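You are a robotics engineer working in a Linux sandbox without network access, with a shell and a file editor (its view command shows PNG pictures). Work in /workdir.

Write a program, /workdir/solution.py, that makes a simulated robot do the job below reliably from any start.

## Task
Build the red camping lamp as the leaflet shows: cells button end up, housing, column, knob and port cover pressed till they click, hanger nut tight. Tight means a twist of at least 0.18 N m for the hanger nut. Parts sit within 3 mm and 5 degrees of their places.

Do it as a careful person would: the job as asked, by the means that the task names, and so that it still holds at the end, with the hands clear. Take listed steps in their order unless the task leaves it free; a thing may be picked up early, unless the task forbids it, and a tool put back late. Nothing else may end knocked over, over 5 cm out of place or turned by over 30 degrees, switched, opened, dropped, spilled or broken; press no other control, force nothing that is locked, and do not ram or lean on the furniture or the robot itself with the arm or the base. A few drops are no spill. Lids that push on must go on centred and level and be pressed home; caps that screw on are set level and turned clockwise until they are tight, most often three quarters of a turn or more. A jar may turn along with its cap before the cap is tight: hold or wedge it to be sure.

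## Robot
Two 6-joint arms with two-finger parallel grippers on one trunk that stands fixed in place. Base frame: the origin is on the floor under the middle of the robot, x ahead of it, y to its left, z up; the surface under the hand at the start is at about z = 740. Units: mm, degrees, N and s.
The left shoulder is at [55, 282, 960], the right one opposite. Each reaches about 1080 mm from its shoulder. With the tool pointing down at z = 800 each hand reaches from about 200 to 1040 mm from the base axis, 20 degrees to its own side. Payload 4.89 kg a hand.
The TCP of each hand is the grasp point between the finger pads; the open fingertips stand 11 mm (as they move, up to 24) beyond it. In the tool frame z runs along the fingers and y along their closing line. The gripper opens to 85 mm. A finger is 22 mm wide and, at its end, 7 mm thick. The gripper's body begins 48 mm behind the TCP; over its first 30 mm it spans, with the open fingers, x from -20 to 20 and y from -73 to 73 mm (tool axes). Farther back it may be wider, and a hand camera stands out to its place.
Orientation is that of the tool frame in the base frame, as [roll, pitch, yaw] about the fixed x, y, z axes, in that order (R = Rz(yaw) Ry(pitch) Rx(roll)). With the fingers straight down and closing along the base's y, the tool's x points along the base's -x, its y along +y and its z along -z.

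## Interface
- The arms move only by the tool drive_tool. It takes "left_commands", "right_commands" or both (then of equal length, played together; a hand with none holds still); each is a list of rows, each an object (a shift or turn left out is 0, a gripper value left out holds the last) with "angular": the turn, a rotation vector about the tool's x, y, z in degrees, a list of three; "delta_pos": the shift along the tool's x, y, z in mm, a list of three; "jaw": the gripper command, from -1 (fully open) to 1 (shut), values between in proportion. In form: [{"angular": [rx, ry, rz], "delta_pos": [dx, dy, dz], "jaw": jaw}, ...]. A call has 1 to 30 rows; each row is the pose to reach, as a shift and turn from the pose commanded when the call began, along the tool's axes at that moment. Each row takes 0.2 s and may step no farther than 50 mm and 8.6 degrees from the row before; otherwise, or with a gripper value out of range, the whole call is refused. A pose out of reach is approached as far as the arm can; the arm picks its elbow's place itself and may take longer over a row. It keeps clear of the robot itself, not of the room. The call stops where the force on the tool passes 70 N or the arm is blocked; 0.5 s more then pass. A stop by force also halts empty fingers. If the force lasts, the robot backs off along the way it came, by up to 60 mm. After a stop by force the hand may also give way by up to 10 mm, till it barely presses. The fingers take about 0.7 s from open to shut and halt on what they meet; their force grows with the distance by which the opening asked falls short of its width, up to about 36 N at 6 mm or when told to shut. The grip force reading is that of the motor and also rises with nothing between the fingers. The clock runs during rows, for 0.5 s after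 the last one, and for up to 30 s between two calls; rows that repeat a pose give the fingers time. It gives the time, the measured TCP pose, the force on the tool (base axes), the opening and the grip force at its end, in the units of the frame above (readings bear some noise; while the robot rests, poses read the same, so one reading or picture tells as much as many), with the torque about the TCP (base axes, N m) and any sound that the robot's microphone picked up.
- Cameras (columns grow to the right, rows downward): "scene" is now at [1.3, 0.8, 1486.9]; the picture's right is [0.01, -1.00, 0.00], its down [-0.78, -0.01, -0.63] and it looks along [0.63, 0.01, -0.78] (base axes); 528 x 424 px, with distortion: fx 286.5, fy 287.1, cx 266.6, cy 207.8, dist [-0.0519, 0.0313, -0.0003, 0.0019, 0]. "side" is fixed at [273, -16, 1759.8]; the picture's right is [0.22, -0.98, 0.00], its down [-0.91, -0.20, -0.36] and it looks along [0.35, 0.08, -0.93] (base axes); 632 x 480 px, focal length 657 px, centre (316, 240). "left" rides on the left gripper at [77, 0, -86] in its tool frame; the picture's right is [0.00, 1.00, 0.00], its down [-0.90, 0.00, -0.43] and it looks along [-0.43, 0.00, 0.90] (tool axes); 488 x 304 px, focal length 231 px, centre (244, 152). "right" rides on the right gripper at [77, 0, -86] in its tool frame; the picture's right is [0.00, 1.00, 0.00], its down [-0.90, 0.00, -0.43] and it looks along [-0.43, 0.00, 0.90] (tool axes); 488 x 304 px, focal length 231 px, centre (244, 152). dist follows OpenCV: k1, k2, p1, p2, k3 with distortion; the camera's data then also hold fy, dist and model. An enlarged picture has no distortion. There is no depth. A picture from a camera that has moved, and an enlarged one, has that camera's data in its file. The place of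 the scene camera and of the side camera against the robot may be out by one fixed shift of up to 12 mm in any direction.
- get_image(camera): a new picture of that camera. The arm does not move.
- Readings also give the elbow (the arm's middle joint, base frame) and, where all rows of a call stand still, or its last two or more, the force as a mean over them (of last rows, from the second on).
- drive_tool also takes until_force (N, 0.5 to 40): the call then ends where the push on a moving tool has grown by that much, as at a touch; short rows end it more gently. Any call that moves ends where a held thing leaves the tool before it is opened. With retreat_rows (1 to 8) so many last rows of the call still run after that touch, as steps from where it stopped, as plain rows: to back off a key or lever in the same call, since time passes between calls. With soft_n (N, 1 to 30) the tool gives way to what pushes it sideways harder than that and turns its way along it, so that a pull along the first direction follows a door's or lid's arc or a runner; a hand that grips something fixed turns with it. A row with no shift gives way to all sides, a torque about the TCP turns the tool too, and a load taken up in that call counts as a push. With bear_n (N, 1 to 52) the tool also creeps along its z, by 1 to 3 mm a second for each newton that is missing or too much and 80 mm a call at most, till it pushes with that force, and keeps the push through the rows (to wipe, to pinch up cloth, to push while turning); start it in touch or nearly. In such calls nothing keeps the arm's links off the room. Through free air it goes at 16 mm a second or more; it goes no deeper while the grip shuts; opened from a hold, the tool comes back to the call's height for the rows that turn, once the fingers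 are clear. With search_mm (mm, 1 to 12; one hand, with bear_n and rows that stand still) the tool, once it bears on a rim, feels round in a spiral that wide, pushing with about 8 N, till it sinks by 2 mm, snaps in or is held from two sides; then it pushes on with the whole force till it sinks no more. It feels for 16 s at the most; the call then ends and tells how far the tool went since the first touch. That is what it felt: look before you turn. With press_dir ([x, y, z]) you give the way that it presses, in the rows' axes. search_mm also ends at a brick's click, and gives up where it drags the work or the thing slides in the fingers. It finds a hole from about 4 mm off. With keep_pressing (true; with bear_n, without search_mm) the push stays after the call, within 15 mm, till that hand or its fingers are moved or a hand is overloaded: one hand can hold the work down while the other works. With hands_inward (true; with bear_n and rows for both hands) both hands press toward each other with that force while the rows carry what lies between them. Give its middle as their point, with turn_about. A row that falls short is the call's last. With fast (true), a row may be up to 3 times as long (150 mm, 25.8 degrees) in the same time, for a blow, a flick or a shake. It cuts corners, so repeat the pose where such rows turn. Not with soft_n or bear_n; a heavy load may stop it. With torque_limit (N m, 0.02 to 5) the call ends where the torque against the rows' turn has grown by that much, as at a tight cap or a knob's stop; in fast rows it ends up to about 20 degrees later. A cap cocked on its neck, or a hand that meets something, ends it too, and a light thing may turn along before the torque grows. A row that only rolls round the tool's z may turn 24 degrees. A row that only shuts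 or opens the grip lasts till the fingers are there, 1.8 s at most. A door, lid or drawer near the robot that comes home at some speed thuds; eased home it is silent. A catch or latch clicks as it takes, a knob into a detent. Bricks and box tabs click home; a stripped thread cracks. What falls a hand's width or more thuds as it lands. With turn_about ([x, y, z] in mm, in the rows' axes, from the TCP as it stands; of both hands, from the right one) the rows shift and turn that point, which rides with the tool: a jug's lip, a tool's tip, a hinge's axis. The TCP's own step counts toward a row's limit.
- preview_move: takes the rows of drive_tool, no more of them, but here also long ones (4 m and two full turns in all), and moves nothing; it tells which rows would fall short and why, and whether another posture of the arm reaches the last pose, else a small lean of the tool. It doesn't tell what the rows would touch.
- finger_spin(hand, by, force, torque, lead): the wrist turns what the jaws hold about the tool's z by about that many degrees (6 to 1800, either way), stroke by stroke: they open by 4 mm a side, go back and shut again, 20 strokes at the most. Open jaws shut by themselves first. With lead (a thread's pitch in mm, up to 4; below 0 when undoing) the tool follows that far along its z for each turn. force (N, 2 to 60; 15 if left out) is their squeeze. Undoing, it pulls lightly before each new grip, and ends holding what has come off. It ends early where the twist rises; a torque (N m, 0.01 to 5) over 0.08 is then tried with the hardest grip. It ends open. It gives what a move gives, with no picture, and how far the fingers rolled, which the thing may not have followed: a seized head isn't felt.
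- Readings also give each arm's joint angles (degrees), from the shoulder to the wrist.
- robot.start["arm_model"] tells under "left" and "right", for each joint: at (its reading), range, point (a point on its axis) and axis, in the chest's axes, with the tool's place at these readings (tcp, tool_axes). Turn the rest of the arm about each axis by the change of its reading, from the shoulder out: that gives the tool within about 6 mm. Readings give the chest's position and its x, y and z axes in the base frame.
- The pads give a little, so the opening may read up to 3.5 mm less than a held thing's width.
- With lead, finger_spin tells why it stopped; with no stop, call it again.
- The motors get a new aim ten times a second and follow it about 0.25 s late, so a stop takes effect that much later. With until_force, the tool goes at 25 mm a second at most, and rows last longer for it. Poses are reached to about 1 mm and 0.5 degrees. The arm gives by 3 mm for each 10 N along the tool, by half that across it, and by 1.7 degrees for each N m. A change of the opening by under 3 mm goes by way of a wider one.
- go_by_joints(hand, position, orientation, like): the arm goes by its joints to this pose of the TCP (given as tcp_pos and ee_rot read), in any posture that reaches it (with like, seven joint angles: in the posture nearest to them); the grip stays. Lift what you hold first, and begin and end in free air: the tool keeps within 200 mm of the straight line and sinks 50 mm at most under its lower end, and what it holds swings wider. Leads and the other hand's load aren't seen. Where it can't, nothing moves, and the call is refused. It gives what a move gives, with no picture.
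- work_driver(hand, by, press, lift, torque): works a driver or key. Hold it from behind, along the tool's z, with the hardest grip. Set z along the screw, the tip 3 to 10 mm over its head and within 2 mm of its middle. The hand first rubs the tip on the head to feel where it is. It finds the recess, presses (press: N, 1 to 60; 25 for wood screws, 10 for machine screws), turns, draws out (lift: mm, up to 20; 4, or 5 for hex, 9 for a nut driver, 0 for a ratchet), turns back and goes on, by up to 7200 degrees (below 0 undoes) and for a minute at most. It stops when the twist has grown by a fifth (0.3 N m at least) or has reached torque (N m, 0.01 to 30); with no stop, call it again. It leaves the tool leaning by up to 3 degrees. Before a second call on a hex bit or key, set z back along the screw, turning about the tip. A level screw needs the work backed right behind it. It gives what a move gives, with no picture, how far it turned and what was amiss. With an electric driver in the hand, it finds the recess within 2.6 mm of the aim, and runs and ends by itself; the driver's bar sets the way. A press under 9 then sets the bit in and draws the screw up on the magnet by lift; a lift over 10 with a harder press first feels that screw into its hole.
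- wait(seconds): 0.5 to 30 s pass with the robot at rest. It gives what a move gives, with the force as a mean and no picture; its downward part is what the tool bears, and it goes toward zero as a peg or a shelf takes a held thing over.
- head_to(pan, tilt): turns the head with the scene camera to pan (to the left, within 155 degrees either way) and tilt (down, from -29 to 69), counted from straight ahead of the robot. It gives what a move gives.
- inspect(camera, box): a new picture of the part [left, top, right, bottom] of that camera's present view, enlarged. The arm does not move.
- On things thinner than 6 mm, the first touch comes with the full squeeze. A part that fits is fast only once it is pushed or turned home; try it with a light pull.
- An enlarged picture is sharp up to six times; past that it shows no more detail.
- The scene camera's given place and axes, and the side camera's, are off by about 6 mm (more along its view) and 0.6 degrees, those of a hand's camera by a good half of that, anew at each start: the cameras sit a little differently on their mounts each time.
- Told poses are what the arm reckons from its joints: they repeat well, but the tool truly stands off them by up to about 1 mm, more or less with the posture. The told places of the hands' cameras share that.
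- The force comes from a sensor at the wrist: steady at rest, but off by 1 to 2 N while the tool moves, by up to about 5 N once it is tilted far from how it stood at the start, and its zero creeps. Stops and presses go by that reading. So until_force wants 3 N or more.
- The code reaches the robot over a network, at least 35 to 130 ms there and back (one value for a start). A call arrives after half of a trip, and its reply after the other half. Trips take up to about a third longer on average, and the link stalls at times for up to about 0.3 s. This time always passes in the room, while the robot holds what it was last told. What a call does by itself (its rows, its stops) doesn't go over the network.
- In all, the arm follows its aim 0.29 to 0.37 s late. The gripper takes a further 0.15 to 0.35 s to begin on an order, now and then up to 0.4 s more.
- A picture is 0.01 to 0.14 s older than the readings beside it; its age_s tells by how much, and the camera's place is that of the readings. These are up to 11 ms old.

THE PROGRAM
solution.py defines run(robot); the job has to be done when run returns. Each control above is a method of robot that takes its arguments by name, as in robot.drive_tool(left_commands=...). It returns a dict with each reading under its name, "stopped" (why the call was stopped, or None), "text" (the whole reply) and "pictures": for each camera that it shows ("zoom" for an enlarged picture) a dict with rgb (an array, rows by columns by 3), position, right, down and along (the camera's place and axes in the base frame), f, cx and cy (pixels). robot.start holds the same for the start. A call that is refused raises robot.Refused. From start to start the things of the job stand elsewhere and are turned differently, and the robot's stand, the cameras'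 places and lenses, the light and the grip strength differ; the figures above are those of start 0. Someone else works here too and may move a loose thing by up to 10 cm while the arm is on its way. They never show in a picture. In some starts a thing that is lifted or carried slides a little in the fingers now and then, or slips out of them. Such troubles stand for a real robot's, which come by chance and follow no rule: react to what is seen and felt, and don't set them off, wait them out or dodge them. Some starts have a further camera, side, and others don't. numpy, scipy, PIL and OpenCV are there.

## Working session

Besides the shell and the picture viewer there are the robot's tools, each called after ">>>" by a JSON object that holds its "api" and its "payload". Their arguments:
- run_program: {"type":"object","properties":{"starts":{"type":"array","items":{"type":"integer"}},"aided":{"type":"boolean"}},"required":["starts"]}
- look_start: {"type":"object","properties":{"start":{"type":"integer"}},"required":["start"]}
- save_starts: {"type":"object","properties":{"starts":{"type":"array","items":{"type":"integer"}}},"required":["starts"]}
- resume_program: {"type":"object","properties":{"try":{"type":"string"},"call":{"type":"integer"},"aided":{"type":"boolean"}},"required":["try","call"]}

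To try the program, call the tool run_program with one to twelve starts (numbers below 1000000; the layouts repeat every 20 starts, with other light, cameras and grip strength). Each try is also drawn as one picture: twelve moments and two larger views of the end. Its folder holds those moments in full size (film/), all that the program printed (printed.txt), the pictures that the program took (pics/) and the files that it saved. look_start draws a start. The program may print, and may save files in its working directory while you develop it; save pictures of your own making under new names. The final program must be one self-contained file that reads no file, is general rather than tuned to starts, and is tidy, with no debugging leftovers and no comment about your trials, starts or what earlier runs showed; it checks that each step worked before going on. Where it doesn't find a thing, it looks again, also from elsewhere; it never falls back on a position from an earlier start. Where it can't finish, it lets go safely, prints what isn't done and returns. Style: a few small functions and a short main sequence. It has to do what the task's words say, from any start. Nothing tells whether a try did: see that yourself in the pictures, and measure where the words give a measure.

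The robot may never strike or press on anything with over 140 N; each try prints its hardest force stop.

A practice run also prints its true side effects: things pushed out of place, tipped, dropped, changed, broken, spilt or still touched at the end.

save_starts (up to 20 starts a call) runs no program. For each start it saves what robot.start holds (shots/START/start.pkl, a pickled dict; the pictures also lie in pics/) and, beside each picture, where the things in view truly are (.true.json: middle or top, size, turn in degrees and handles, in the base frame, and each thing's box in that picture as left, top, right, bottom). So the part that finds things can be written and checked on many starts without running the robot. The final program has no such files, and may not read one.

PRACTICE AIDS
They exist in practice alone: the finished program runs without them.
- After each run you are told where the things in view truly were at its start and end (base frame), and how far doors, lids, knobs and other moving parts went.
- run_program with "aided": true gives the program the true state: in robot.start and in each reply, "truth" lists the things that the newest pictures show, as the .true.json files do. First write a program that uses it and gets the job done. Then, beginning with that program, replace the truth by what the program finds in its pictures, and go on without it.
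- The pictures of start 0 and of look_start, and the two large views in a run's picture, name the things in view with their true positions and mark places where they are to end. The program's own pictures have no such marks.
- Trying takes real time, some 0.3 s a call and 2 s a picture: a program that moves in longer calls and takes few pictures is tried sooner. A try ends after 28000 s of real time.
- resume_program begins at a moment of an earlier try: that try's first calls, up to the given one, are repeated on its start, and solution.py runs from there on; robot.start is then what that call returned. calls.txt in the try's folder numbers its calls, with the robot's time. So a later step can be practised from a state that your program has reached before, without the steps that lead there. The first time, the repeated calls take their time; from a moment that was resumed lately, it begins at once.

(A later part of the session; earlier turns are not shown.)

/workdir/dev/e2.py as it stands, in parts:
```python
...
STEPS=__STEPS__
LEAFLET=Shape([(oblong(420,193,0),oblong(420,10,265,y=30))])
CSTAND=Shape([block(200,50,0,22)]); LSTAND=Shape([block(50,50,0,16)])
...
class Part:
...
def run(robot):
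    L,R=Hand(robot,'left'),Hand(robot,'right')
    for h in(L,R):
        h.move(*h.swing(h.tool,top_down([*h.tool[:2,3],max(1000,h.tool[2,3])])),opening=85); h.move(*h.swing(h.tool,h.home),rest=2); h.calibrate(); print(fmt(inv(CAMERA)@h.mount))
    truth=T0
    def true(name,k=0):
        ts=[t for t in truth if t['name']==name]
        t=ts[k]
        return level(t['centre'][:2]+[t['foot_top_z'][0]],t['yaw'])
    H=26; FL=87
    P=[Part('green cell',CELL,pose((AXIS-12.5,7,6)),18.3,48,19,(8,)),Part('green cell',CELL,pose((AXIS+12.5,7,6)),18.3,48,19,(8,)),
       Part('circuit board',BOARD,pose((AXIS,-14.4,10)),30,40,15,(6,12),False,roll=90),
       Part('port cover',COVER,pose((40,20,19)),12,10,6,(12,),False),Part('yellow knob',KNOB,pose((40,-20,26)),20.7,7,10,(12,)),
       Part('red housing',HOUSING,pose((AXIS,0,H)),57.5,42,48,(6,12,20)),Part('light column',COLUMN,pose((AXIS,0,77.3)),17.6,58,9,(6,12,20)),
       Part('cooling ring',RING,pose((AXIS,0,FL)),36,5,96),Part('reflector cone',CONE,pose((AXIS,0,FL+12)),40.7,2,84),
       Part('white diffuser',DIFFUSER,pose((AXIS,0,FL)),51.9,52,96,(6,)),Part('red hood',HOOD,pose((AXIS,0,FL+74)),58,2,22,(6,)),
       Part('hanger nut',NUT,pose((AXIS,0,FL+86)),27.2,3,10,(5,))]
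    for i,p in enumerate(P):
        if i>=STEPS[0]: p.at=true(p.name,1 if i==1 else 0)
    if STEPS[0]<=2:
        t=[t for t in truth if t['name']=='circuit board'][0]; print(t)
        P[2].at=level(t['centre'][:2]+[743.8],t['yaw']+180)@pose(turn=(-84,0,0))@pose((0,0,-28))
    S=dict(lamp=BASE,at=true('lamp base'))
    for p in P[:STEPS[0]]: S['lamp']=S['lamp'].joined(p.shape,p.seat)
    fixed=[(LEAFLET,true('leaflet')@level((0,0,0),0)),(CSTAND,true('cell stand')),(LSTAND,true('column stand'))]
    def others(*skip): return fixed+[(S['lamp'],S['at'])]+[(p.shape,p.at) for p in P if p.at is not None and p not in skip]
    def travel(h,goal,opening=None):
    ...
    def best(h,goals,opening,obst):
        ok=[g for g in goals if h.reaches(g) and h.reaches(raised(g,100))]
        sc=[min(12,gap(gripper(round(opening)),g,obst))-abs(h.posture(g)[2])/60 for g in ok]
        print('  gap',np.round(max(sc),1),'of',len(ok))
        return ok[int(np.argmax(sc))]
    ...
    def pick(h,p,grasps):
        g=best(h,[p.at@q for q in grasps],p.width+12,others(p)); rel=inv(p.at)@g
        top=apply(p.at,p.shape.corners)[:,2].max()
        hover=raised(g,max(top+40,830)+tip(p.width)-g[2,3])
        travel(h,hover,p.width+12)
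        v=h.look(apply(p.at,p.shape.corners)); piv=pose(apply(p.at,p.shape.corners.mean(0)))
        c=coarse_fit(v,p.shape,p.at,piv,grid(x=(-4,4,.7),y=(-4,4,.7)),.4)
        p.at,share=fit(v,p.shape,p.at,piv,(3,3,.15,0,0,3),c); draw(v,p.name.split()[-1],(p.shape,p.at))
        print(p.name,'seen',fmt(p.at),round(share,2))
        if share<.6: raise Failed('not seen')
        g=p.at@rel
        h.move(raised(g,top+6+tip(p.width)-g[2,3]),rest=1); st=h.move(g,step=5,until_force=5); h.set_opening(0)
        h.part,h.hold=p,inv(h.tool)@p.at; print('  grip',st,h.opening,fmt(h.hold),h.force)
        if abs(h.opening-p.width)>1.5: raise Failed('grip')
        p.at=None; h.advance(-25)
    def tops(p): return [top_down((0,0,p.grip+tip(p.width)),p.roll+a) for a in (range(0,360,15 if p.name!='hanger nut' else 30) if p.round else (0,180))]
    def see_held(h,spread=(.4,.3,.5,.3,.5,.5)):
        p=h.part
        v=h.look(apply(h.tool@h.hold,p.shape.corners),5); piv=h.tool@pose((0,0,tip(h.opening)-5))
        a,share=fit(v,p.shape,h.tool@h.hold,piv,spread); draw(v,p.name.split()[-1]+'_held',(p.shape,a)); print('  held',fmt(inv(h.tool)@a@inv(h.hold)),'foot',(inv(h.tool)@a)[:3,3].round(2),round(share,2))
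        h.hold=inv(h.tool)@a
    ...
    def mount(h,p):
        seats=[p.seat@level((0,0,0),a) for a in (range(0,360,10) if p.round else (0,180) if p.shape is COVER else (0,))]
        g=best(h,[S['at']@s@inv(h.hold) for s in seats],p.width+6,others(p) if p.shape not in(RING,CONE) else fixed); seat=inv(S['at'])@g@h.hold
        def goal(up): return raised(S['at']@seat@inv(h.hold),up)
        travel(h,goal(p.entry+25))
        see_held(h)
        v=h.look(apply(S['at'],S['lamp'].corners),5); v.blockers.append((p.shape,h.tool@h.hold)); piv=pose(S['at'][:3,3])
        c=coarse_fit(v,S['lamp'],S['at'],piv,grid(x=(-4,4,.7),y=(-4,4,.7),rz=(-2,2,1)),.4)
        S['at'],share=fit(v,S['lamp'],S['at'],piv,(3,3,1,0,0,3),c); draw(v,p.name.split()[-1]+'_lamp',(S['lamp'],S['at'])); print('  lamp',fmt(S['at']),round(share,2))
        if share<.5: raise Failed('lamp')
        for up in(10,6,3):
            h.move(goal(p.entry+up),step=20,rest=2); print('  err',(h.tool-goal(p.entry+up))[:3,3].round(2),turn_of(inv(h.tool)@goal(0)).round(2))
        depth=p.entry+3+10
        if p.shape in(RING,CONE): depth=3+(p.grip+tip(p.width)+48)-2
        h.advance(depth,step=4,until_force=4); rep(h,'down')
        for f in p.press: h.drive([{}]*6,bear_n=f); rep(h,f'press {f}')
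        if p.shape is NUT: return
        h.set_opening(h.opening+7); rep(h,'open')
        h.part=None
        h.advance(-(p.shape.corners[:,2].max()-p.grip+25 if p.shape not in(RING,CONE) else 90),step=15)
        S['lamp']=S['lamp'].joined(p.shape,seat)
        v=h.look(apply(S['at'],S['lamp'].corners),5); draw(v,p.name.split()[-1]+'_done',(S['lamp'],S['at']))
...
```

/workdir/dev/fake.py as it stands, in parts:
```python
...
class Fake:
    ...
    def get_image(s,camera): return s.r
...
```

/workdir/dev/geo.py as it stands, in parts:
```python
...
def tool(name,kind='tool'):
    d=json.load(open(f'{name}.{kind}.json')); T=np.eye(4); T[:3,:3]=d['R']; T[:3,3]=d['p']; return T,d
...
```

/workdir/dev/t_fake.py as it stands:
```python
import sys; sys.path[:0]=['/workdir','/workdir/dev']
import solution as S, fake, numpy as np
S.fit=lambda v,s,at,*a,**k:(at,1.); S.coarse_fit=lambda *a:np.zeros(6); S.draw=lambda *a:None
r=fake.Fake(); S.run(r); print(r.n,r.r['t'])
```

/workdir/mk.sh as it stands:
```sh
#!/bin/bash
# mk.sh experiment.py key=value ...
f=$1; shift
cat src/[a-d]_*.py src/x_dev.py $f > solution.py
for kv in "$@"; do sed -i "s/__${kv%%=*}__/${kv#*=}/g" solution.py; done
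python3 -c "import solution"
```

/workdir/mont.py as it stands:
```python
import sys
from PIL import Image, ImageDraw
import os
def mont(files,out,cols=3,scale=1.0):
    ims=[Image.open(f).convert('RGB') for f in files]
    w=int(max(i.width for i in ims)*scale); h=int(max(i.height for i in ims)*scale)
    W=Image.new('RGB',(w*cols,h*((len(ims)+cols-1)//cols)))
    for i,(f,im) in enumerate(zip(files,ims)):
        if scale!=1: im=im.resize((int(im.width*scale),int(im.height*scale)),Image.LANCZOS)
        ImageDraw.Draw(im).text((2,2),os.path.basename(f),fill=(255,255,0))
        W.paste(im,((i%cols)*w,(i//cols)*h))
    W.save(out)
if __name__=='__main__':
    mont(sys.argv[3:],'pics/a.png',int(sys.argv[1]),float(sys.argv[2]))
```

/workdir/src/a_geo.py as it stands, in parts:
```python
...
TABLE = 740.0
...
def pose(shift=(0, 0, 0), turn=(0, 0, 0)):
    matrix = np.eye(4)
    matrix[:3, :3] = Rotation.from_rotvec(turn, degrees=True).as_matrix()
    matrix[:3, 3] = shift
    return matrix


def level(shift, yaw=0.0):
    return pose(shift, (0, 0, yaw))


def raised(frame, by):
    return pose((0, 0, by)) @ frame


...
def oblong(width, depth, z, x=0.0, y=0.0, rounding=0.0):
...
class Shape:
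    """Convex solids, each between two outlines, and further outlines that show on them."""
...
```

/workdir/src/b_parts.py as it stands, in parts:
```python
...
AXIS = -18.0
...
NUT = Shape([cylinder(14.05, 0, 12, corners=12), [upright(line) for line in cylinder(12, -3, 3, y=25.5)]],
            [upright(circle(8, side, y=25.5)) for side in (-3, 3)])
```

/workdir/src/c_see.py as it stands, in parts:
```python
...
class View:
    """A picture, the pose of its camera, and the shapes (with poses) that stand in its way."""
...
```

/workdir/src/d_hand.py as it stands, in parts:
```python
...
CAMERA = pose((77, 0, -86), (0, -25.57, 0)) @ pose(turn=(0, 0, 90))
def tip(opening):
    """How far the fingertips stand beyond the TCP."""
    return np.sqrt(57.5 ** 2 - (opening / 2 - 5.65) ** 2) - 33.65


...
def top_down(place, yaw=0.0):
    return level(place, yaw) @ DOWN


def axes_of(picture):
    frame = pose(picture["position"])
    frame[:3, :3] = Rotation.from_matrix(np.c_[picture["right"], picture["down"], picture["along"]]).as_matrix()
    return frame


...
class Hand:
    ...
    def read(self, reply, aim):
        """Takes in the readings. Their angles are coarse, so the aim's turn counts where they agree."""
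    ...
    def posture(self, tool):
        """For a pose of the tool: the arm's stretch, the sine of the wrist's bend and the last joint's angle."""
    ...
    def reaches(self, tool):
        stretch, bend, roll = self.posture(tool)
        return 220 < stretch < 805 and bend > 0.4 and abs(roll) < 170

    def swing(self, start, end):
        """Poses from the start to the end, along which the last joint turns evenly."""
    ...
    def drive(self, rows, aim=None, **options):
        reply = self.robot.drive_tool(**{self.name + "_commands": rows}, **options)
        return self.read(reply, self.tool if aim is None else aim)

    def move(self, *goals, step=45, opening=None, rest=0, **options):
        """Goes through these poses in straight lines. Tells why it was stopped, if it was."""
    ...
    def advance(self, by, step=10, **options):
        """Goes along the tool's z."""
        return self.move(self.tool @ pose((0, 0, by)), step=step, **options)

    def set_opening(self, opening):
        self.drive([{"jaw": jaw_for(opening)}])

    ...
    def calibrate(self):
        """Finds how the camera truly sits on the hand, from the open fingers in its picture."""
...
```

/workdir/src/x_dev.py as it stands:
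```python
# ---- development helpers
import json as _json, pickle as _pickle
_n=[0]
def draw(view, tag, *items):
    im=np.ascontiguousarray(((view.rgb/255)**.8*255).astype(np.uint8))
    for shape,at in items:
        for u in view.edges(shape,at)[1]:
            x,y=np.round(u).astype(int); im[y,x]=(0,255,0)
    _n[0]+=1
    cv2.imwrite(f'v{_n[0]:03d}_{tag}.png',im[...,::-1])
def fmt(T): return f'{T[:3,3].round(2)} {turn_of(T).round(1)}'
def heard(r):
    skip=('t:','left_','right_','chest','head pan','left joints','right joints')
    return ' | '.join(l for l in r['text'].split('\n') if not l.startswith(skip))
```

View /workdir/pics/a.png

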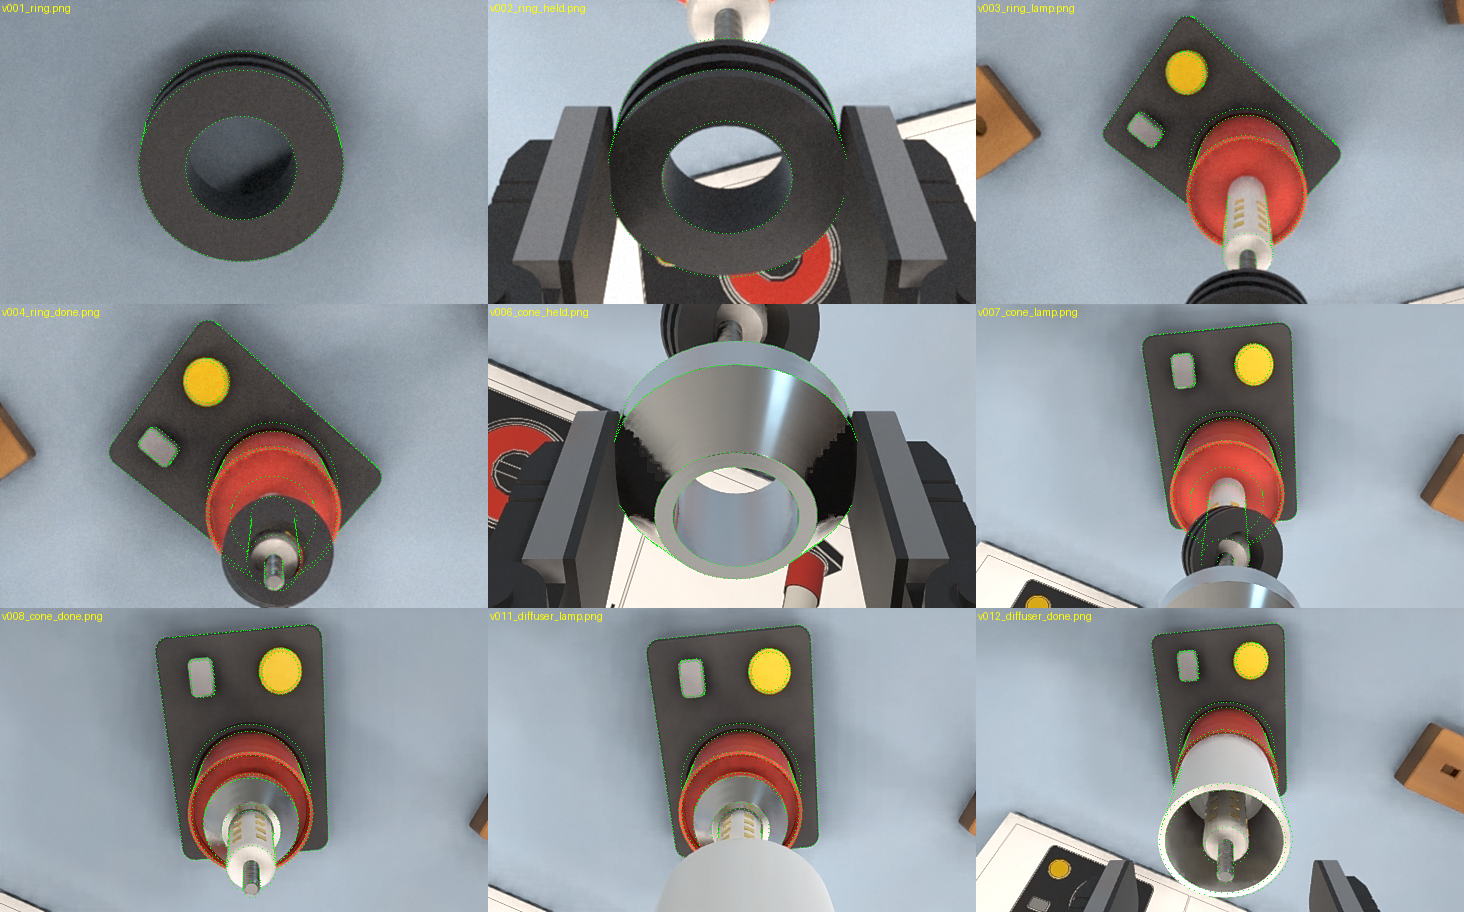

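```bash
cd /workdir
python3 - <<'E'
s=open('dev/e2.py').read()
s=s.replace("H=26; FL=87","H=26; FL=86.2").replace("pose((AXIS,0,FL+74)),58,2,22","pose((AXIS,0,161)),58,1.5,21").replace("pose((AXIS,0,FL+86)),27.2,3,10","pose((AXIS,0,173)),27.2,3,9.5")
s=s.replace("if abs(h.opening-p.width)>1.5","if not -3.5<h.opening-p.width<1.5")
s=s.replace("h.advance(depth,step=4,until_force=4)","h.move(raised(h.tool,-depth),step=4,until_force=4)")
s=s.replace("""        if p.shape is NUT: return
""","""        if p.shape is NUT:
            robot.get_image(camera=h.name); return
""")
s=s.replace("""        def goal(up)""","""        if p.shape is NUT:
            g=min([q for q in (S['at']@s@inv(h.hold) for s in seats) if h.reaches(q)],key=lambda q:h.posture(q)[2]); seat=inv(S['at'])@g@h.hold
        def goal(up)""")
s=s.replace("""            h.move(goal(p.entry+up),step=20,rest=2); print""","""            g=goal(p.entry+up)
            if up<10 and norm((h.tool-g)[:2,3])<.45: g[:2,3]=h.tool[:2,3]
            h.move(g,step=20,rest=1); print""")
s=s.replace("LEAFLET=Shape([(oblong(420,193,0),oblong(420,10,265,y=30))])","LEAFLET=Shape([(oblong(420,193,0),oblong(420,10,265,y=30))])")
open('dev/e2.py','w').write(s)
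E
./mk.sh dev/e2.py "STEPS=(10,12)" && python3 dev/t_fake.py | grep -E "STEP|gap|down"
```

```text
STEP 10 red hood
  gap 11.9 of 23
  gap 6.1 of 34
   down foot [-18.  -0. 151.] F [0. 0. 0.] [0.0, 0.0, 0.0] 57.8650234741784 t 21.199999999999996 
STEP 11 hanger nut
  gap -13.6 of 12
  gap 4.4 of 34
   down foot [-18.   0. 163.] F [0. 0. 0.] [0.0, 0.0, 0.0] 26.992723004694838 t 49.5 
```

>>> {"api": "resume_program", "payload": {"try": "011_start0", "call": 221, "aided": true}}

```text
start 0: the program crashed; ended at 383 s after 28 calls; force stops 0; side effects: none; picture: runs/012_start0/film.png
truly, at the start (base frame, mm): lamp base middle [639.0, 0.0, 758.0], turned -152.0 degrees; green cell middle [813.0, 394.0, 773.0], turned -39.0 degrees; green cell middle [711.0, 277.0, 773.0], turned 140.0 degrees; circuit board middle [701.0, 178.0, 744.0], turned -91.0 degrees; cooling ring middle [517.0, 62.0, 746.0], turned 0.0 degrees; reflector cone middle [797.0, -286.0, 749.0], turned -136.0 degrees; white diffuser middle [661.0, -252.0, 777.0], turned -47.0 degrees; red hood middle [704.0, -381.0, 746.0], turned 93.0 degrees; red housing middle [585.0, 418.0, 772.0], turned -70.0 degrees; yellow knob middle [661.0, 279.0, 748.0], turned 146.0 degrees; port cover middle [696.0, 125.0, 748.0], turned 131.0 degrees; light column middle [574.0, -135.0, 799.0], turned -80.0 degrees; hanger nut middle [855.0, -185.0, 759.0], turned 112.0 degrees; cell stand middle [605.0, 245.0, 751.0], turned -90.0 degrees; column stand middle [574.0, -135.0, 748.0], turned -80.0 degrees; leaflet middle [896.0, 69.0, 873.0], turned -94.0 degrees
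truly, at the end (base frame, mm): lamp base middle [640.0, 0.0, 758.0], turned -152.0 degrees; cooling ring middle [656.0, 9.0, 832.0], turned -4.0 degrees; reflector cone middle [655.0, 9.0, 848.0], turned -113.0 degrees; white diffuser middle [656.0, 8.0, 863.0], turned -21.0 degrees; red hood middle [656.0, 9.0, 907.0], turned 128.0 degrees; red housing middle [655.0, 8.0, 799.0], turned -62.0 degrees; yellow knob middle [595.0, -2.0, 774.0], turned 127.0 degrees; port cover middle [614.0, -37.0, 768.0], turned -152.0 degrees; light column middle [655.0, 8.0, 870.0], turned -61.0 degrees; hanger nut middle [855.0, -185.0, 759.0], turned 112.0 degrees; leaflet middle [903.0, 68.0, 873.0], turned -92.0 degrees; column stand middle [574.0, -135.0, 748.0], turned -80.0 degrees; cell stand middle [605.0, 245.0, 751.0], turned -90.0 degrees
[-1.19  4.64  2.  ] [-0.1  0.2  0.1]
[ 0.23 -0.28  2.27] [0.2 0.1 0. ]
STEP 10 red hood
  gap 11.9 of 23
red hood seen [ 703.57 -381.16  740.89] [-0.  -0.  93.4] 0.86
  grip None 56.0 [ 2.300e-01 -1.000e-02  2.071e+01] [-142.8 -109.6    0. ] [-0.1  0.   0.4]
  gap 6.1 of 34
  held [-0.08  0.03  0.21] [-0.  -0.2 -0. ] foot [ 0.07  0.03 20.92] 0.86
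  lamp [ 6.4009e+02 -1.7000e-01  7.4079e+02] [  -0.     0.  -151.7] 0.85
  err [ 0.01 -0.59  0.18] [ 0. -0. -0.]
  err [ 0.21  0.01 -0.72] [0. 0. 0.]
  err [0.11 0.21 0.28] [-0.  0.  0.]
   down foot [-1.8100e+01  4.0000e-02  1.6118e+02] F [-0.3 -0.3  1.6] [0.03, -0.02, 0.02] 56.0 t 369.3 stopped in row 9 (right hand): the force on the tool changed by as much as was asked; the commanded pose now lies on the row's line, as far along as the tool got
   press 6 foot [-1.8190e+01  9.0000e-02  1.6118e+02] F [-0.5 -0.6  4.9] [-0.01, 0.03, 0.01] 56.0 t 371.2 
   open foot [-1.8100e+01  4.0000e-02  1.6118e+02] F [ 0.1 -0.3  0.5] [0.04, 0.02, 0.0] 63.1 t 373.2 
STEP 11 hanger nut
  gap -13.6 of 12
hanger nut seen [ 855.28 -184.74  740.09] [ -0.   -0.  112.3] 0.83
  grip stopped in row 3 (right hand): the force on the tool changed by as much as was asked; the commanded pose now lies on the row's line, as far along as the tool got 0.0 [ 0.13 -0.09 63.81] [ -46.6 -173.9    0. ] [-0.4 -0.1  0.4]
Traceback (most recent call last):
  File "solution.py", line 560, in run
    else: pick(h,p,tops(p))
          ~~~~^^^^^^^^^^^^^
  File "solution.py", line 500, in pick
    if not -3.5<h.opening-p.width<1.5: raise Failed('grip')
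                                       ^^^^^^^^^^^^^^^^^^^^
<run_path>.Failed: grip
```

```bash
cd /workdir && ls runs/012_start0/film runs/012_start0/pics | head -40; python3 mont.py 3 1 runs/006_start20/sv_right2.png runs/006_start20/sv_right3.png runs/006_start20/sv_left2.png runs/012_start0/film/11*.png start0/pics/000_side.png runs/012_start0/v005*.png
```

```text
runs/012_start0/film:
00_254s.png
01_270s.png
02_270s.png
03_287s.png
04_303s.png
05_319s.png
06_319s.png
07_337s.png
08_356s.png
09_375s.png
10_375s.png
11_383s.png

runs/012_start0/pics:
261_zoom.json
261_zoom.png
264_zoom.json
264_zoom.png
267_zoom.json
267_zoom.png
269_zoom.json
269_zoom.png
276_zoom.json
276_zoom.png
277_zoom.json
277_zoom.png
286_zoom.json
286_zoom.png
288_zoom.json
288_zoom.png
```

View /workdir/pics/a.png

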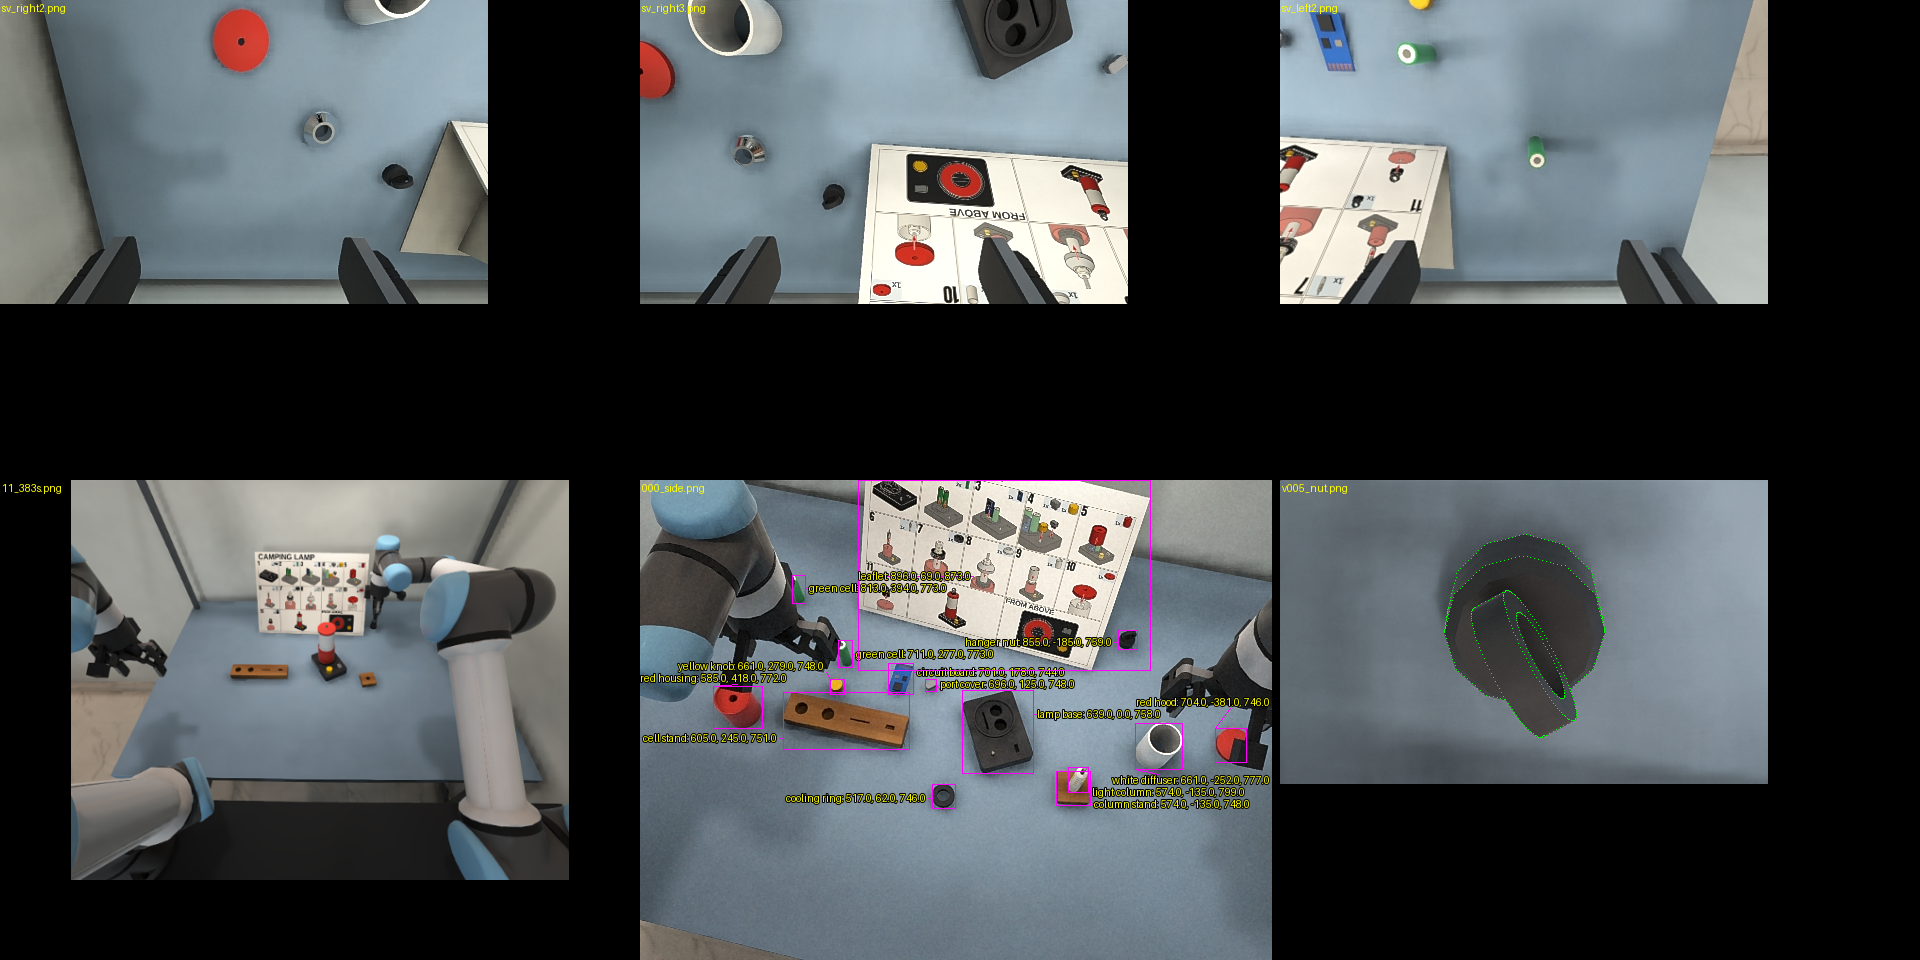

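```bash
cd /workdir && grep -n "" runs/012_start0/calls.txt | tail -12 && python3 - <<'E'
s=open('dev/e2.py').read()
s=s.replace("oblong(420,10,265,y=30)","oblong(420,4,265)")
s=s.replace("""        else: pick(h,p,tops(p))
""","""        elif p.shape is NUT:
            pick(h,p,[level((0,0,7),a)@pose(turn=(0,l,0))@top_down((0,0,tip(27)-3)) for a in range(0,360,30) for l in (-20,20)])
            g=best(h,[level((560,-330,TABLE),a)@inv(h.hold) for a in range(0,360,30)],40,others(p))
            travel(h,raised(g,20)); see_held(h); h.move(raised(g,-3),step=4,until_force=4); p.at=h.tool@h.hold; print('  set down',fmt(p.at)); h.set_opening(40); h.part=None; h.move(raised(h.tool,50))
            p.at=level([*p.at[:2,3],TABLE],np.degrees(np.arctan2(p.at[1,0],p.at[0,0])))
            pick(h,p,tops(p))
        else: pick(h,p,tops(p))
""")
open('dev/e2.py','w').write(s)
E
./mk.sh dev/e2.py "STEPS=(11,12)" && python3 dev/t_fake.py | grep -E "STEP|gap|down"
```

```text
238:238 365.9 s drive_tool
239:239 367.0 s drive_tool
240:240 369.3 s drive_tool
241:241 371.2 s drive_tool
242:242 373.2 s drive_tool
243:243 374.5 s drive_tool
244:244 374.6 s inspect
245:245 379.2 s drive_tool
246:246 379.3 s inspect
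247:247 380.6 s drive_tool
248:248 381.9 s drive_tool
249:249 383.4 s drive_tool
STEP 11 hanger nut
  gap 10.7 of 18
  gap 11.9 of 11
  set down [ 560. -330.  737.] [-0. -0. 30.]
  gap 11.9 of 11
  gap 4.4 of 34
   down foot [-18.  -0. 163.] F [0. 0. 0.] [0.0, 0.0, 0.0] 26.992723004694838 t 41.6 
```

>>> {"api": "resume_program", "payload": {"try": "012_start0", "call": 244, "aided": true}}

```text
start 0: the program ran to its end; ended at 428 s after 33 calls; force stops 0; side effects: ln nut is still touched; picture: runs/013_start0/film.png
truly, at the start (base frame, mm): lamp base middle [639.0, 0.0, 758.0], turned -152.0 degrees; green cell middle [813.0, 394.0, 773.0], turned -39.0 degrees; green cell middle [711.0, 277.0, 773.0], turned 140.0 degrees; circuit board middle [701.0, 178.0, 744.0], turned -91.0 degrees; cooling ring middle [517.0, 62.0, 746.0], turned 0.0 degrees; reflector cone middle [797.0, -286.0, 749.0], turned -136.0 degrees; white diffuser middle [661.0, -252.0, 777.0], turned -47.0 degrees; red hood middle [704.0, -381.0, 746.0], turned 93.0 degrees; red housing middle [585.0, 418.0, 772.0], turned -70.0 degrees; yellow knob middle [661.0, 279.0, 748.0], turned 146.0 degrees; port cover middle [696.0, 125.0, 748.0], turned 131.0 degrees; light column middle [574.0, -135.0, 799.0], turned -80.0 degrees; hanger nut middle [855.0, -185.0, 759.0], turned 112.0 degrees; cell stand middle [605.0, 245.0, 751.0], turned -90.0 degrees; column stand middle [574.0, -135.0, 748.0], turned -80.0 degrees; leaflet middle [896.0, 69.0, 873.0], turned -94.0 degrees
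truly, at the end (base frame, mm): lamp base middle [640.0, 0.0, 758.0], turned -152.0 degrees; reflector cone middle [655.0, 9.0, 848.0], turned -113.0 degrees; white diffuser middle [656.0, 8.0, 863.0], turned -21.0 degrees; red hood middle [656.0, 9.0, 907.0], turned 128.0 degrees; red housing middle [656.0, 9.0, 799.0], turned -62.0 degrees; yellow knob middle [595.0, -1.0, 774.0], turned 127.0 degrees; port cover middle [614.0, -37.0, 768.0], turned -152.0 degrees; light column middle [656.0, 9.0, 870.0], turned -61.0 degrees; hanger nut middle [656.0, 9.0, 938.0], turned -141.0 degrees; column stand middle [574.0, -135.0, 748.0], turned -80.0 degrees; leaflet middle [896.0, 69.0, 873.0], turned -94.0 degrees; cell stand middle [605.0, 245.0, 751.0], turned -90.0 degrees
[-1.22  4.63  2.03] [-0.1  0.2  0.1]
[ 0.21 -0.32  2.12] [0.2 0.1 0. ]
STEP 11 hanger nut
  gap 10.7 of 18
hanger nut seen [ 855.29 -185.04  740.09] [ -0.   -0.  112.3] 0.84
  grip None 27.6 [ 2.05  0.09 27.04] [ -41.5 -155.1    7.3] [ 0.1 -0.4  0.5]
  gap 11.9 of 11
  held [-0.21 -0.02 -0.61] [0.1 0.1 0.2] foot [ 1.87  0.04 26.43] 0.74
  set down [ 560.78 -329.36  740.73] [ 0.   0.1 29.8]
  gap 11.9 of 11
hanger nut seen [ 561.13 -329.53  740.05] [-0.  -0.  29.5] 0.89
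  grip None 27.6 [ 0.28  0.46 26.65] [ -46.6 -173.9    0. ] [-0.2 -0.6  0.3]
  gap 4.8 of 34
  held [ 0.26 -0.3  -0.75] [ 0.3 -0.2  0.3] foot [4.20e-01 2.00e-02 2.59e+01] 0.89
  lamp [6.3991e+02 1.0000e-01 7.4023e+02] [  -0.     0.  -151.6] 0.81
  err [ 0.7  -0.34  0.57] [-0. -0.  0.]
  err [-0.2  -0.34 -0.93] [ 0. -0.  0.]
  err [-0.5  -0.14 -0.03] [-0.  0.  0.]
   down foot [-1.7710e+01  1.1000e-01  1.7977e+02] F [0.  0.1 1.4] [0.0, -0.01, 0.02] 27.6 t 425.8 stopped in row 4 (right hand): the force on the tool changed by as much as was asked; the commanded pose now lies on the row's line, as far along as the tool got
   press 5 foot [-1.7760e+01  3.0000e-02  1.7977e+02] F [-0.6  0.   5. ] [-0.06, 0.0, 0.01] 27.6 t 427.7
```

```bash
cd /workdir && tail -2 runs/013_start0/calls.txt; cat > dev/e3.py <<'E'
def run(robot):
    r=robot.wait(seconds=.5); robot.start.update(r)
    robot.start.setdefault('arm_model',{'right':{'point':[[60,-420,0]]}})
    h=Hand(robot,'right')
    def rep(w): print(w,h.tool[:3,3].round(1),'roll',round(h.posture(h.tool)[2]),'F',h.force,h.reply[h.name+'_moment'],h.opening,'t',h.reply['t'],heard(h.reply))
    rep('start')
    for k in range(5):
        h.drive([{'angular':[0,0,a]} for a in (20,40,60)],bear_n=4,torque_limit=.1); rep('turn')
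        if h.reply['stopped']: break
    for k in range(3):
        r=robot.finger_spin(hand='right',by=720,force=15,lead=1.0,torque=0.08); h.read(r,h.tool); rep('spin')
        r=robot.get_image(camera='right'); print([(t['name'],t['centre'],t['yaw']) for t in r['truth'] if t['name'] in('hanger nut','lamp base','red hood')])
E
./mk.sh dev/e3.py
```

```text
276 427.7 s drive_tool
277 427.7 s get_image
```

>>> {"api": "resume_program", "payload": {"try": "013_start0", "call": 277, "aided": true}}

```text
start 0: the program ran to its end; ended at 587 s after 12 calls; force stops 0; side effects: none; picture: runs/014_start0/film.png
truly, at the start (base frame, mm): lamp base middle [639.0, 0.0, 758.0], turned -152.0 degrees; green cell middle [813.0, 394.0, 773.0], turned -39.0 degrees; green cell middle [711.0, 277.0, 773.0], turned 140.0 degrees; circuit board middle [701.0, 178.0, 744.0], turned -91.0 degrees; cooling ring middle [517.0, 62.0, 746.0], turned 0.0 degrees; reflector cone middle [797.0, -286.0, 749.0], turned -136.0 degrees; white diffuser middle [661.0, -252.0, 777.0], turned -47.0 degrees; red hood middle [704.0, -381.0, 746.0], turned 93.0 degrees; red housing middle [585.0, 418.0, 772.0], turned -70.0 degrees; yellow knob middle [661.0, 279.0, 748.0], turned 146.0 degrees; port cover middle [696.0, 125.0, 748.0], turned 131.0 degrees; light column middle [574.0, -135.0, 799.0], turned -80.0 degrees; hanger nut middle [855.0, -185.0, 759.0], turned 112.0 degrees; cell stand middle [605.0, 245.0, 751.0], turned -90.0 degrees; column stand middle [574.0, -135.0, 748.0], turned -80.0 degrees; leaflet middle [896.0, 69.0, 873.0], turned -94.0 degrees
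truly, at the end (base frame, mm): lamp base middle [639.0, 2.0, 758.0], turned -162.0 degrees; white diffuser middle [657.0, 7.0, 863.0], turned -31.0 degrees; red hood middle [657.0, 8.0, 907.0], turned 118.0 degrees; red housing middle [656.0, 8.0, 799.0], turned -72.0 degrees; yellow knob middle [595.0, 9.0, 774.0], turned 116.0 degrees; port cover middle [607.0, -29.0, 768.0], turned -162.0 degrees; hanger nut middle [656.0, 8.0, 932.0], turned -144.0 degrees; column stand middle [574.0, -135.0, 748.0], turned -80.0 degrees; leaflet middle [896.0, 69.0, 873.0], turned -94.0 degrees; cell stand middle [605.0, 245.0, 751.0], turned -90.0 degrees
start [655.    8.7 945.9] roll -163 F [-0.6  0.   4.9] [-0.07, -0.01, 0.02] 27.6 t 428.8 
turn [655.1   9.1 945.7] roll -104 F [0.4 0.1 3.2] [0.06, 0.06, 0.03] 27.6 t 430.1 
turn [655.5   9.1 945.7] roll -44 F [ 0.8 -0.6  3.3] [0.13, 0.15, 0.03] 27.6 t 431.5 
turn [655.6   8.8 945.5] roll 17 F [ 2.9 -0.5  3.2] [0.09, -0.01, 0.04] 27.6 t 432.8 
turn [655.6   8.7 945.4] roll 77 F [ 0.4 -2.2  3.6] [0.03, 0.04, 0.03] 27.6 t 434.1 
turn [655.3   8.6 945.2] roll 137 F [-0.6 -2.3  4.2] [0.02, 0.01, 0.02] 27.6 t 435.4 
spin [655.6   6.5 944. ] roll 136 F [-0.2 -0.5 -0.1] [0.07, -0.04, 0.0] 41.2 t 487.4 fingers rolled: 720.0 | strokes: 5
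[('lamp base', [640.0, -2.0, 758.0], -154.0), ('red hood', [656.0, 7.0, 907.0], 126.0), ('hanger nut', [656.0, 6.0, 935.0], -82.0)]
spin [657.2   7.1 942.6] roll 136 F [-0.4  0.  -0.2] [0.01, -0.06, 0.0] 41.2 t 540.4 fingers rolled: 720.0 | strokes: 5
[('lamp base', [639.0, -1.0, 758.0], -155.0), ('red hood', [656.0, 7.0, 907.0], 125.0), ('hanger nut', [656.0, 7.0, 933.0], -82.0)]
spin [656.9   7.9 941.5] roll 16 F [0.  0.  0.4] [0.0, 0.0, 0.0] 40.7 t 587.0 fingers rolled: 401.0 | strokes: 5 | stopped: the twist at the wrist rose to the torque asked for
[('lamp base', [639.0, 2.0, 758.0], -162.0), ('red hood', [657.0, 8.0, 907.0], 118.0), ('hanger nut', [656.0, 8.0, 932.0], -144.0)]
```

```bash
cd /workdir && cat > dev/e3.py <<'E'
def run(robot):
    r=robot.wait(seconds=.5); robot.start.update(r)
    robot.start.setdefault('arm_model',{'right':{'point':[[60,-420,0]]}})
    h=Hand(robot,'right')
    def rep(w): print(w,h.tool[:3,3].round(1),'roll',round(h.posture(h.tool)[2]),'F',h.force,h.reply[h.name+'_moment'],h.opening,'t',h.reply['t'],heard(h.reply)[:70])
    def tr():
        r=robot.get_image(camera='right'); print([(t['name'],t['centre'],t['yaw']) for t in r['truth'] if t['name'] in('hanger nut','lamp base','red hood')])
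    def back():
        for k in range(2): h.drive([{'angular':[0,0,-a]} for a in np.linspace(0,150,8)[1:]])
        h.set_opening(0); rep('shut')
    back()
    for k in range(2):
        h.drive([{'angular':[0,0,a]} for a in np.linspace(0,150,8)[1:]],bear_n=15,torque_limit=.1); rep('turn')
    tr()
    h.set_opening(36); back()
    for k in range(28):
        h.drive([{'angular':[0,0,a]} for a in (5,10)]+[{'angular':[0,0,10]}],bear_n=15 if abs(h.reply['right_moment'][2])<.25 else 40); rep('step')
        if 'crack' in h.reply['text']: break
        if k%6==5: tr()
    tr()
E
./mk.sh dev/e3.py; sed -n 284,290p runs/014_start0/calls.txt
```

```text
284 487.4 s finger_spin
285 487.4 s get_image
286 540.4 s finger_spin
287 540.5 s get_image
288 587.0 s finger_spin
289 587.1 s get_image
```

>>> {"api": "resume_program", "payload": {"try": "014_start0", "call": 287, "aided": true}}

```text
start 0: the program ran to its end; ended at 598 s after 44 calls; force stops 0; side effects: ln hood is still touched; ln nut is still touched; picture: runs/015_start0/film.png
truly, at the start (base frame, mm): lamp base middle [639.0, 0.0, 758.0], turned -152.0 degrees; green cell middle [813.0, 394.0, 773.0], turned -39.0 degrees; green cell middle [711.0, 277.0, 773.0], turned 140.0 degrees; circuit board middle [701.0, 178.0, 744.0], turned -91.0 degrees; cooling ring middle [517.0, 62.0, 746.0], turned 0.0 degrees; reflector cone middle [797.0, -286.0, 749.0], turned -136.0 degrees; white diffuser middle [661.0, -252.0, 777.0], turned -47.0 degrees; red hood middle [704.0, -381.0, 746.0], turned 93.0 degrees; red housing middle [585.0, 418.0, 772.0], turned -70.0 degrees; yellow knob middle [661.0, 279.0, 748.0], turned 146.0 degrees; port cover middle [696.0, 125.0, 748.0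], turned 131.0 degrees; light column middle [574.0, -135.0, 799.0], turned -80.0 degrees; hanger nut middle [855.0, -185.0, 759.0], turned 112.0 degrees; cell stand middle [605.0, 245.0, 751.0], turned -90.0 degrees; column stand middle [574.0, -135.0, 748.0], turned -80.0 degrees; leaflet middle [896.0, 69.0, 873.0], turned -94.0 degrees
truly, at the end (base frame, mm): lamp base middle [640.0, 8.0, 758.0], turned -174.0 degrees; white diffuser middle [658.0, 9.0, 863.0], turned -43.0 degrees; red hood middle [658.0, 10.0, 907.0], turned -99.0 degrees; red housing middle [658.0, 10.0, 799.0], turned -84.0 degrees; yellow knob middle [598.0, 24.0, 774.0], turned 104.0 degrees; port cover middle [603.0, -16.0, 768.0], turned -174.0 degrees; hanger nut middle [658.0, 10.0, 932.0], turned 164.0 degrees; column stand middle [574.0, -135.0, 748.0], turned -80.0 degrees; leaflet middle [896.0, 69.0, 873.0], turned -94.0 degrees; cell stand middle [605.0, 245.0, 751.0], turned -90.0 degrees
 [657.0, 7.0, 907.0], -32.0), ('hanger nut', [656.0, 7.0, 932.0], -81.0)]
step [656.9   6.2 937.3] roll -95 F [-2.9 -2.6 15. ] [0.05, 0.03, 0.05] 27.2 t 569.4 
step [656.8   6.2 937.3] roll -85 F [-3.3 -2.3 14.2] [0.03, -0.05, 0.05] 27.2 t 570.8 
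step [657.1   6.5 937.4] roll -75 F [-2.2 -3.5 14.1] [-0.05, -0.16, 0.05] 27.6 t 572.1 
step [656.7   6.5 937.4] roll -64 F [-2. -4. 15.] [0.03, -0.13, 0.05] 27.6 t 573.4 
step [656.7   6.4 937.4] roll -55 F [-3.  -1.9 16.4] [-0.02, -0.17, 0.11] 27.6 t 574.8 
step [656.7   8.2 937.1] roll -45 F [-1.4  1.9 14. ] [0.03, -0.27, 0.2] 27.6 t 576.1 
[('lamp base', [640.0, 3.0, 758.0], -159.0), ('red hood', [657.0, 10.0, 907.0], -81.0), ('hanger nut', [657.0, 9.0, 932.0], -140.0)]
step [657.1   8.5 937.2] roll -35 F [-1.6  3.1 13.7] [0.12, -0.15, 0.25] 27.2 t 577.7 
step [657.1   9.4 937.1] roll -25 F [-5.2  0.7 39.2] [0.03, 0.16, 0.58] 27.6 t 579.0 
step [657.1   9.9 937.2] roll -15 F [-5.5  1.6 39. ] [0.22, 0.02, 0.58] 27.6 t 580.3 
step [657.5  10.8 937. ] roll -5 F [-2.6  5.9 39.5] [0.03, -0.03, 0.65] 27.2 t 581.7 
step [657.7  11.3 936.9] roll 5 F [-1.9  6.3 39.8] [0.05, -0.09, 0.72] 27.2 t 583.0 
step [658.   11.1 937.1] roll 14 F [-1.5  7.1 40.1] [0.04, -0.07, 0.79] 27.6 t 584.3 
[('lamp base', [642.0, 8.0, 758.0], -165.0), ('red hood', [660.0, 12.0, 907.0], -90.0), ('hanger nut', [660.0, 12.0, 932.0], -178.0)]
step [657.7  11.4 937.1] roll 25 F [-2.2  6.9 40.2] [0.08, -0.1, 0.72] 28.0 t 585.7 
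step [658.5  11.5 937.1] roll 35 F [-1.2  8.4 41.8] [-0.02, -0.12, 0.53] 28.0 t 587.1 
step [658.9  11.4 937.2] roll 45 F [ 0.4  8.1 41.5] [-0.02, 0.0, 0.55] 27.2 t 588.4 
step [659.3  11.5 937.2] roll 55 F [ 4.   7.8 40.6] [-0.03, -0.01, 0.63] 27.6 t 589.7 
step [661.6   8.8 937. ] roll 65 F [ 8.8  3.8 40.6] [-0.23, 0.02, 0.72] 27.2 t 591.0 
step [662.3   7.2 937. ] roll 75 F [ 9.3 -0.5 39. ] [-0.2, 0.08, 0.74] 28.0 t 592.4 
[('lamp base', [643.0, 6.0, 758.0], -168.0), ('red hood', [661.0, 10.0, 907.0], -93.0), ('hanger nut', [661.0, 10.0, 932.0], 170.0)]
step [661.9   5.1 937. ] roll 85 F [ 7.3 -5.9 39.6] [-0.18, 0.13, 0.59] 28.0 t 593.8 
step [661.    5.5 937. ] roll 95 F [ 5.1 -5.4 40. ] [-0.13, 0.1, 0.35] 27.2 t 595.2 
step [660.6   5.3 937.1] roll 104 F [ 3.9 -8.6 39.8] [-0.13, 0.21, 0.7] 27.6 t 596.5 
step [658.1   6.5 937. ] roll 114 F [-2.3 -5.8 41.1] [0.11, 0.15, 0.77] 27.6 t 597.9 
[('lamp base', [640.0, 8.0, 758.0], -174.0), ('red hood', [658.0, 10.0, 907.0], -99.0), ('hanger nut', [658.0, 10.0, 932.0], 164.0)]
```

```bash
cd /workdir && head -16 runs/015_start0/printed.txt | cut -c1-220
```

```text
shut [657.1   7.2 942.1] roll -164 F [ 0.1 -0.9  0.3] [0.09, -0.01, 0.0] 28.0 t 547.5 
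turn [656.7   7.  942. ] roll -14 F [-3.2 -3.3 13.7] [-0.13, -0.11, 0.03] 28.0 t 550.2 
turn [656.8   8.2 940.9] roll 136 F [-1.8  0.  13.3] [0.14, -0.09, 0.03] 28.0 t 552.5 
[('lamp base', [639.0, 0.0, 758.0], -155.0), ('red hood', [656.0, 7.0, 907.0], 125.0), ('hanger nut', [656.0, 7.0, 932.0], -22.0)]
shut [657.    7.  937.1] roll -164 F [-0.5 -0.1  8.5] [-0.03, -0.02, 0.03] 27.2 t 560.0 
step [657.1   7.1 937.1] roll -154 F [-1.2 -1.2 14.3] [-0.02, 0.03, 0.02] 27.2 t 561.4 
step [657.2   7.  937. ] roll -145 F [-2.8 -1.9 15.8] [0.14, -0.18, 0.05] 27.2 t 562.7 
step [657.2   6.7 937.1] roll -134 F [-2.4 -2.  16.2] [0.04, 0.03, 0.03] 27.2 t 564.0 
step [657.1   6.6 937.1] roll -124 F [-2.8 -2.1 16.7] [0.0, 0.0, 0.04] 27.2 t 565.4 
step [657.2   6.4 937.3] roll -114 F [-2.8 -1.9 14.3] [0.04, -0.2, 0.05] 27.2 t 566.7 
step [657.1   6.3 937.3] roll -104 F [-2.6 -2.3 15.8] [0.03, -0.16, 0.07] 27.2 t 568.0 
[('lamp base', [639.0, 0.0, 758.0], -155.0), ('red hood', [657.0, 7.0, 907.0], -32.0), ('hanger nut', [656.0, 7.0, 932.0], -81.0)]
step [656.9   6.2 937.3] roll -95 F [-2.9 -2.6 15. ] [0.05, 0.03, 0.05] 27.2 t 569.4 
step [656.8   6.2 937.3] roll -85 F [-3.3 -2.3 14.2] [0.03, -0.05, 0.05] 27.2 t 570.8 
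step [657.1   6.5 937.4] roll -75 F [-2.2 -3.5 14.1] [-0.05, -0.16, 0.05] 27.6 t 572.1 
step [656.7   6.5 937.4] roll -64 F [-2. -4. 15.] [0.03, -0.13, 0.05] 27.6 t 573.4 
```

```bash
cd /workdir
cat > dev/p5.py <<'E'
def run(robot):
    L,R=Hand(robot,'left'),Hand(robot,'right')
    out=[]; truth={}
    def note(r):
        for t in r.get('truth',[]): truth[(t['name'],tuple(t['centre']))]=t
    note(robot.start)
    ins=robot.inspect
    class P:
        def __getattr__(s,k): return getattr(robot,k)
        def inspect(s,**k):
            r=robot.inspect(**k); note(r); return r
    L.robot=R.robot=P()
    def keep(h,v,tag): out.append(dict(tag=tag,hand=h.name,rgb=v.rgb.astype(np.uint8),f=v.focal,cx=v.centre[0]+.5,cy=v.centre[1]+.5,camera=v.camera,tool=h.tool.copy(),opening=h.opening))
    home=lambda h:top_down((400,450*h.side,1040))
    for h in(L,R):
        h.move(raised(h.tool,max(0,1040-h.tool[2,3])),*h.swing(raised(h.tool,max(0,1040-h.tool[2,3])),home(h)),rest=1); h.calibrate()
    for h in(L,R):
        for x,y in((490,400),(760,400),(760,130),(490,130)):
            h.move(top_down((x,y*h.side,1040)),rest=1)
            pic=h.robot.inspect(camera=h.name,box=[50,0,438,242])['pictures']['zoom']
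            h.tool[:3,:3]=axes_of(pic)[:3,:3]@CAMERA[:3,:3].T
            keep(h,View(pic,h.tool@h.mount),'sv')
        h.move(home(h))
    _pickle.dump(dict(views=out,truth=list(truth.values())),open('data.pkl','wb'))
E
./mk.sh dev/p5.py
```

```text
(no output)
```

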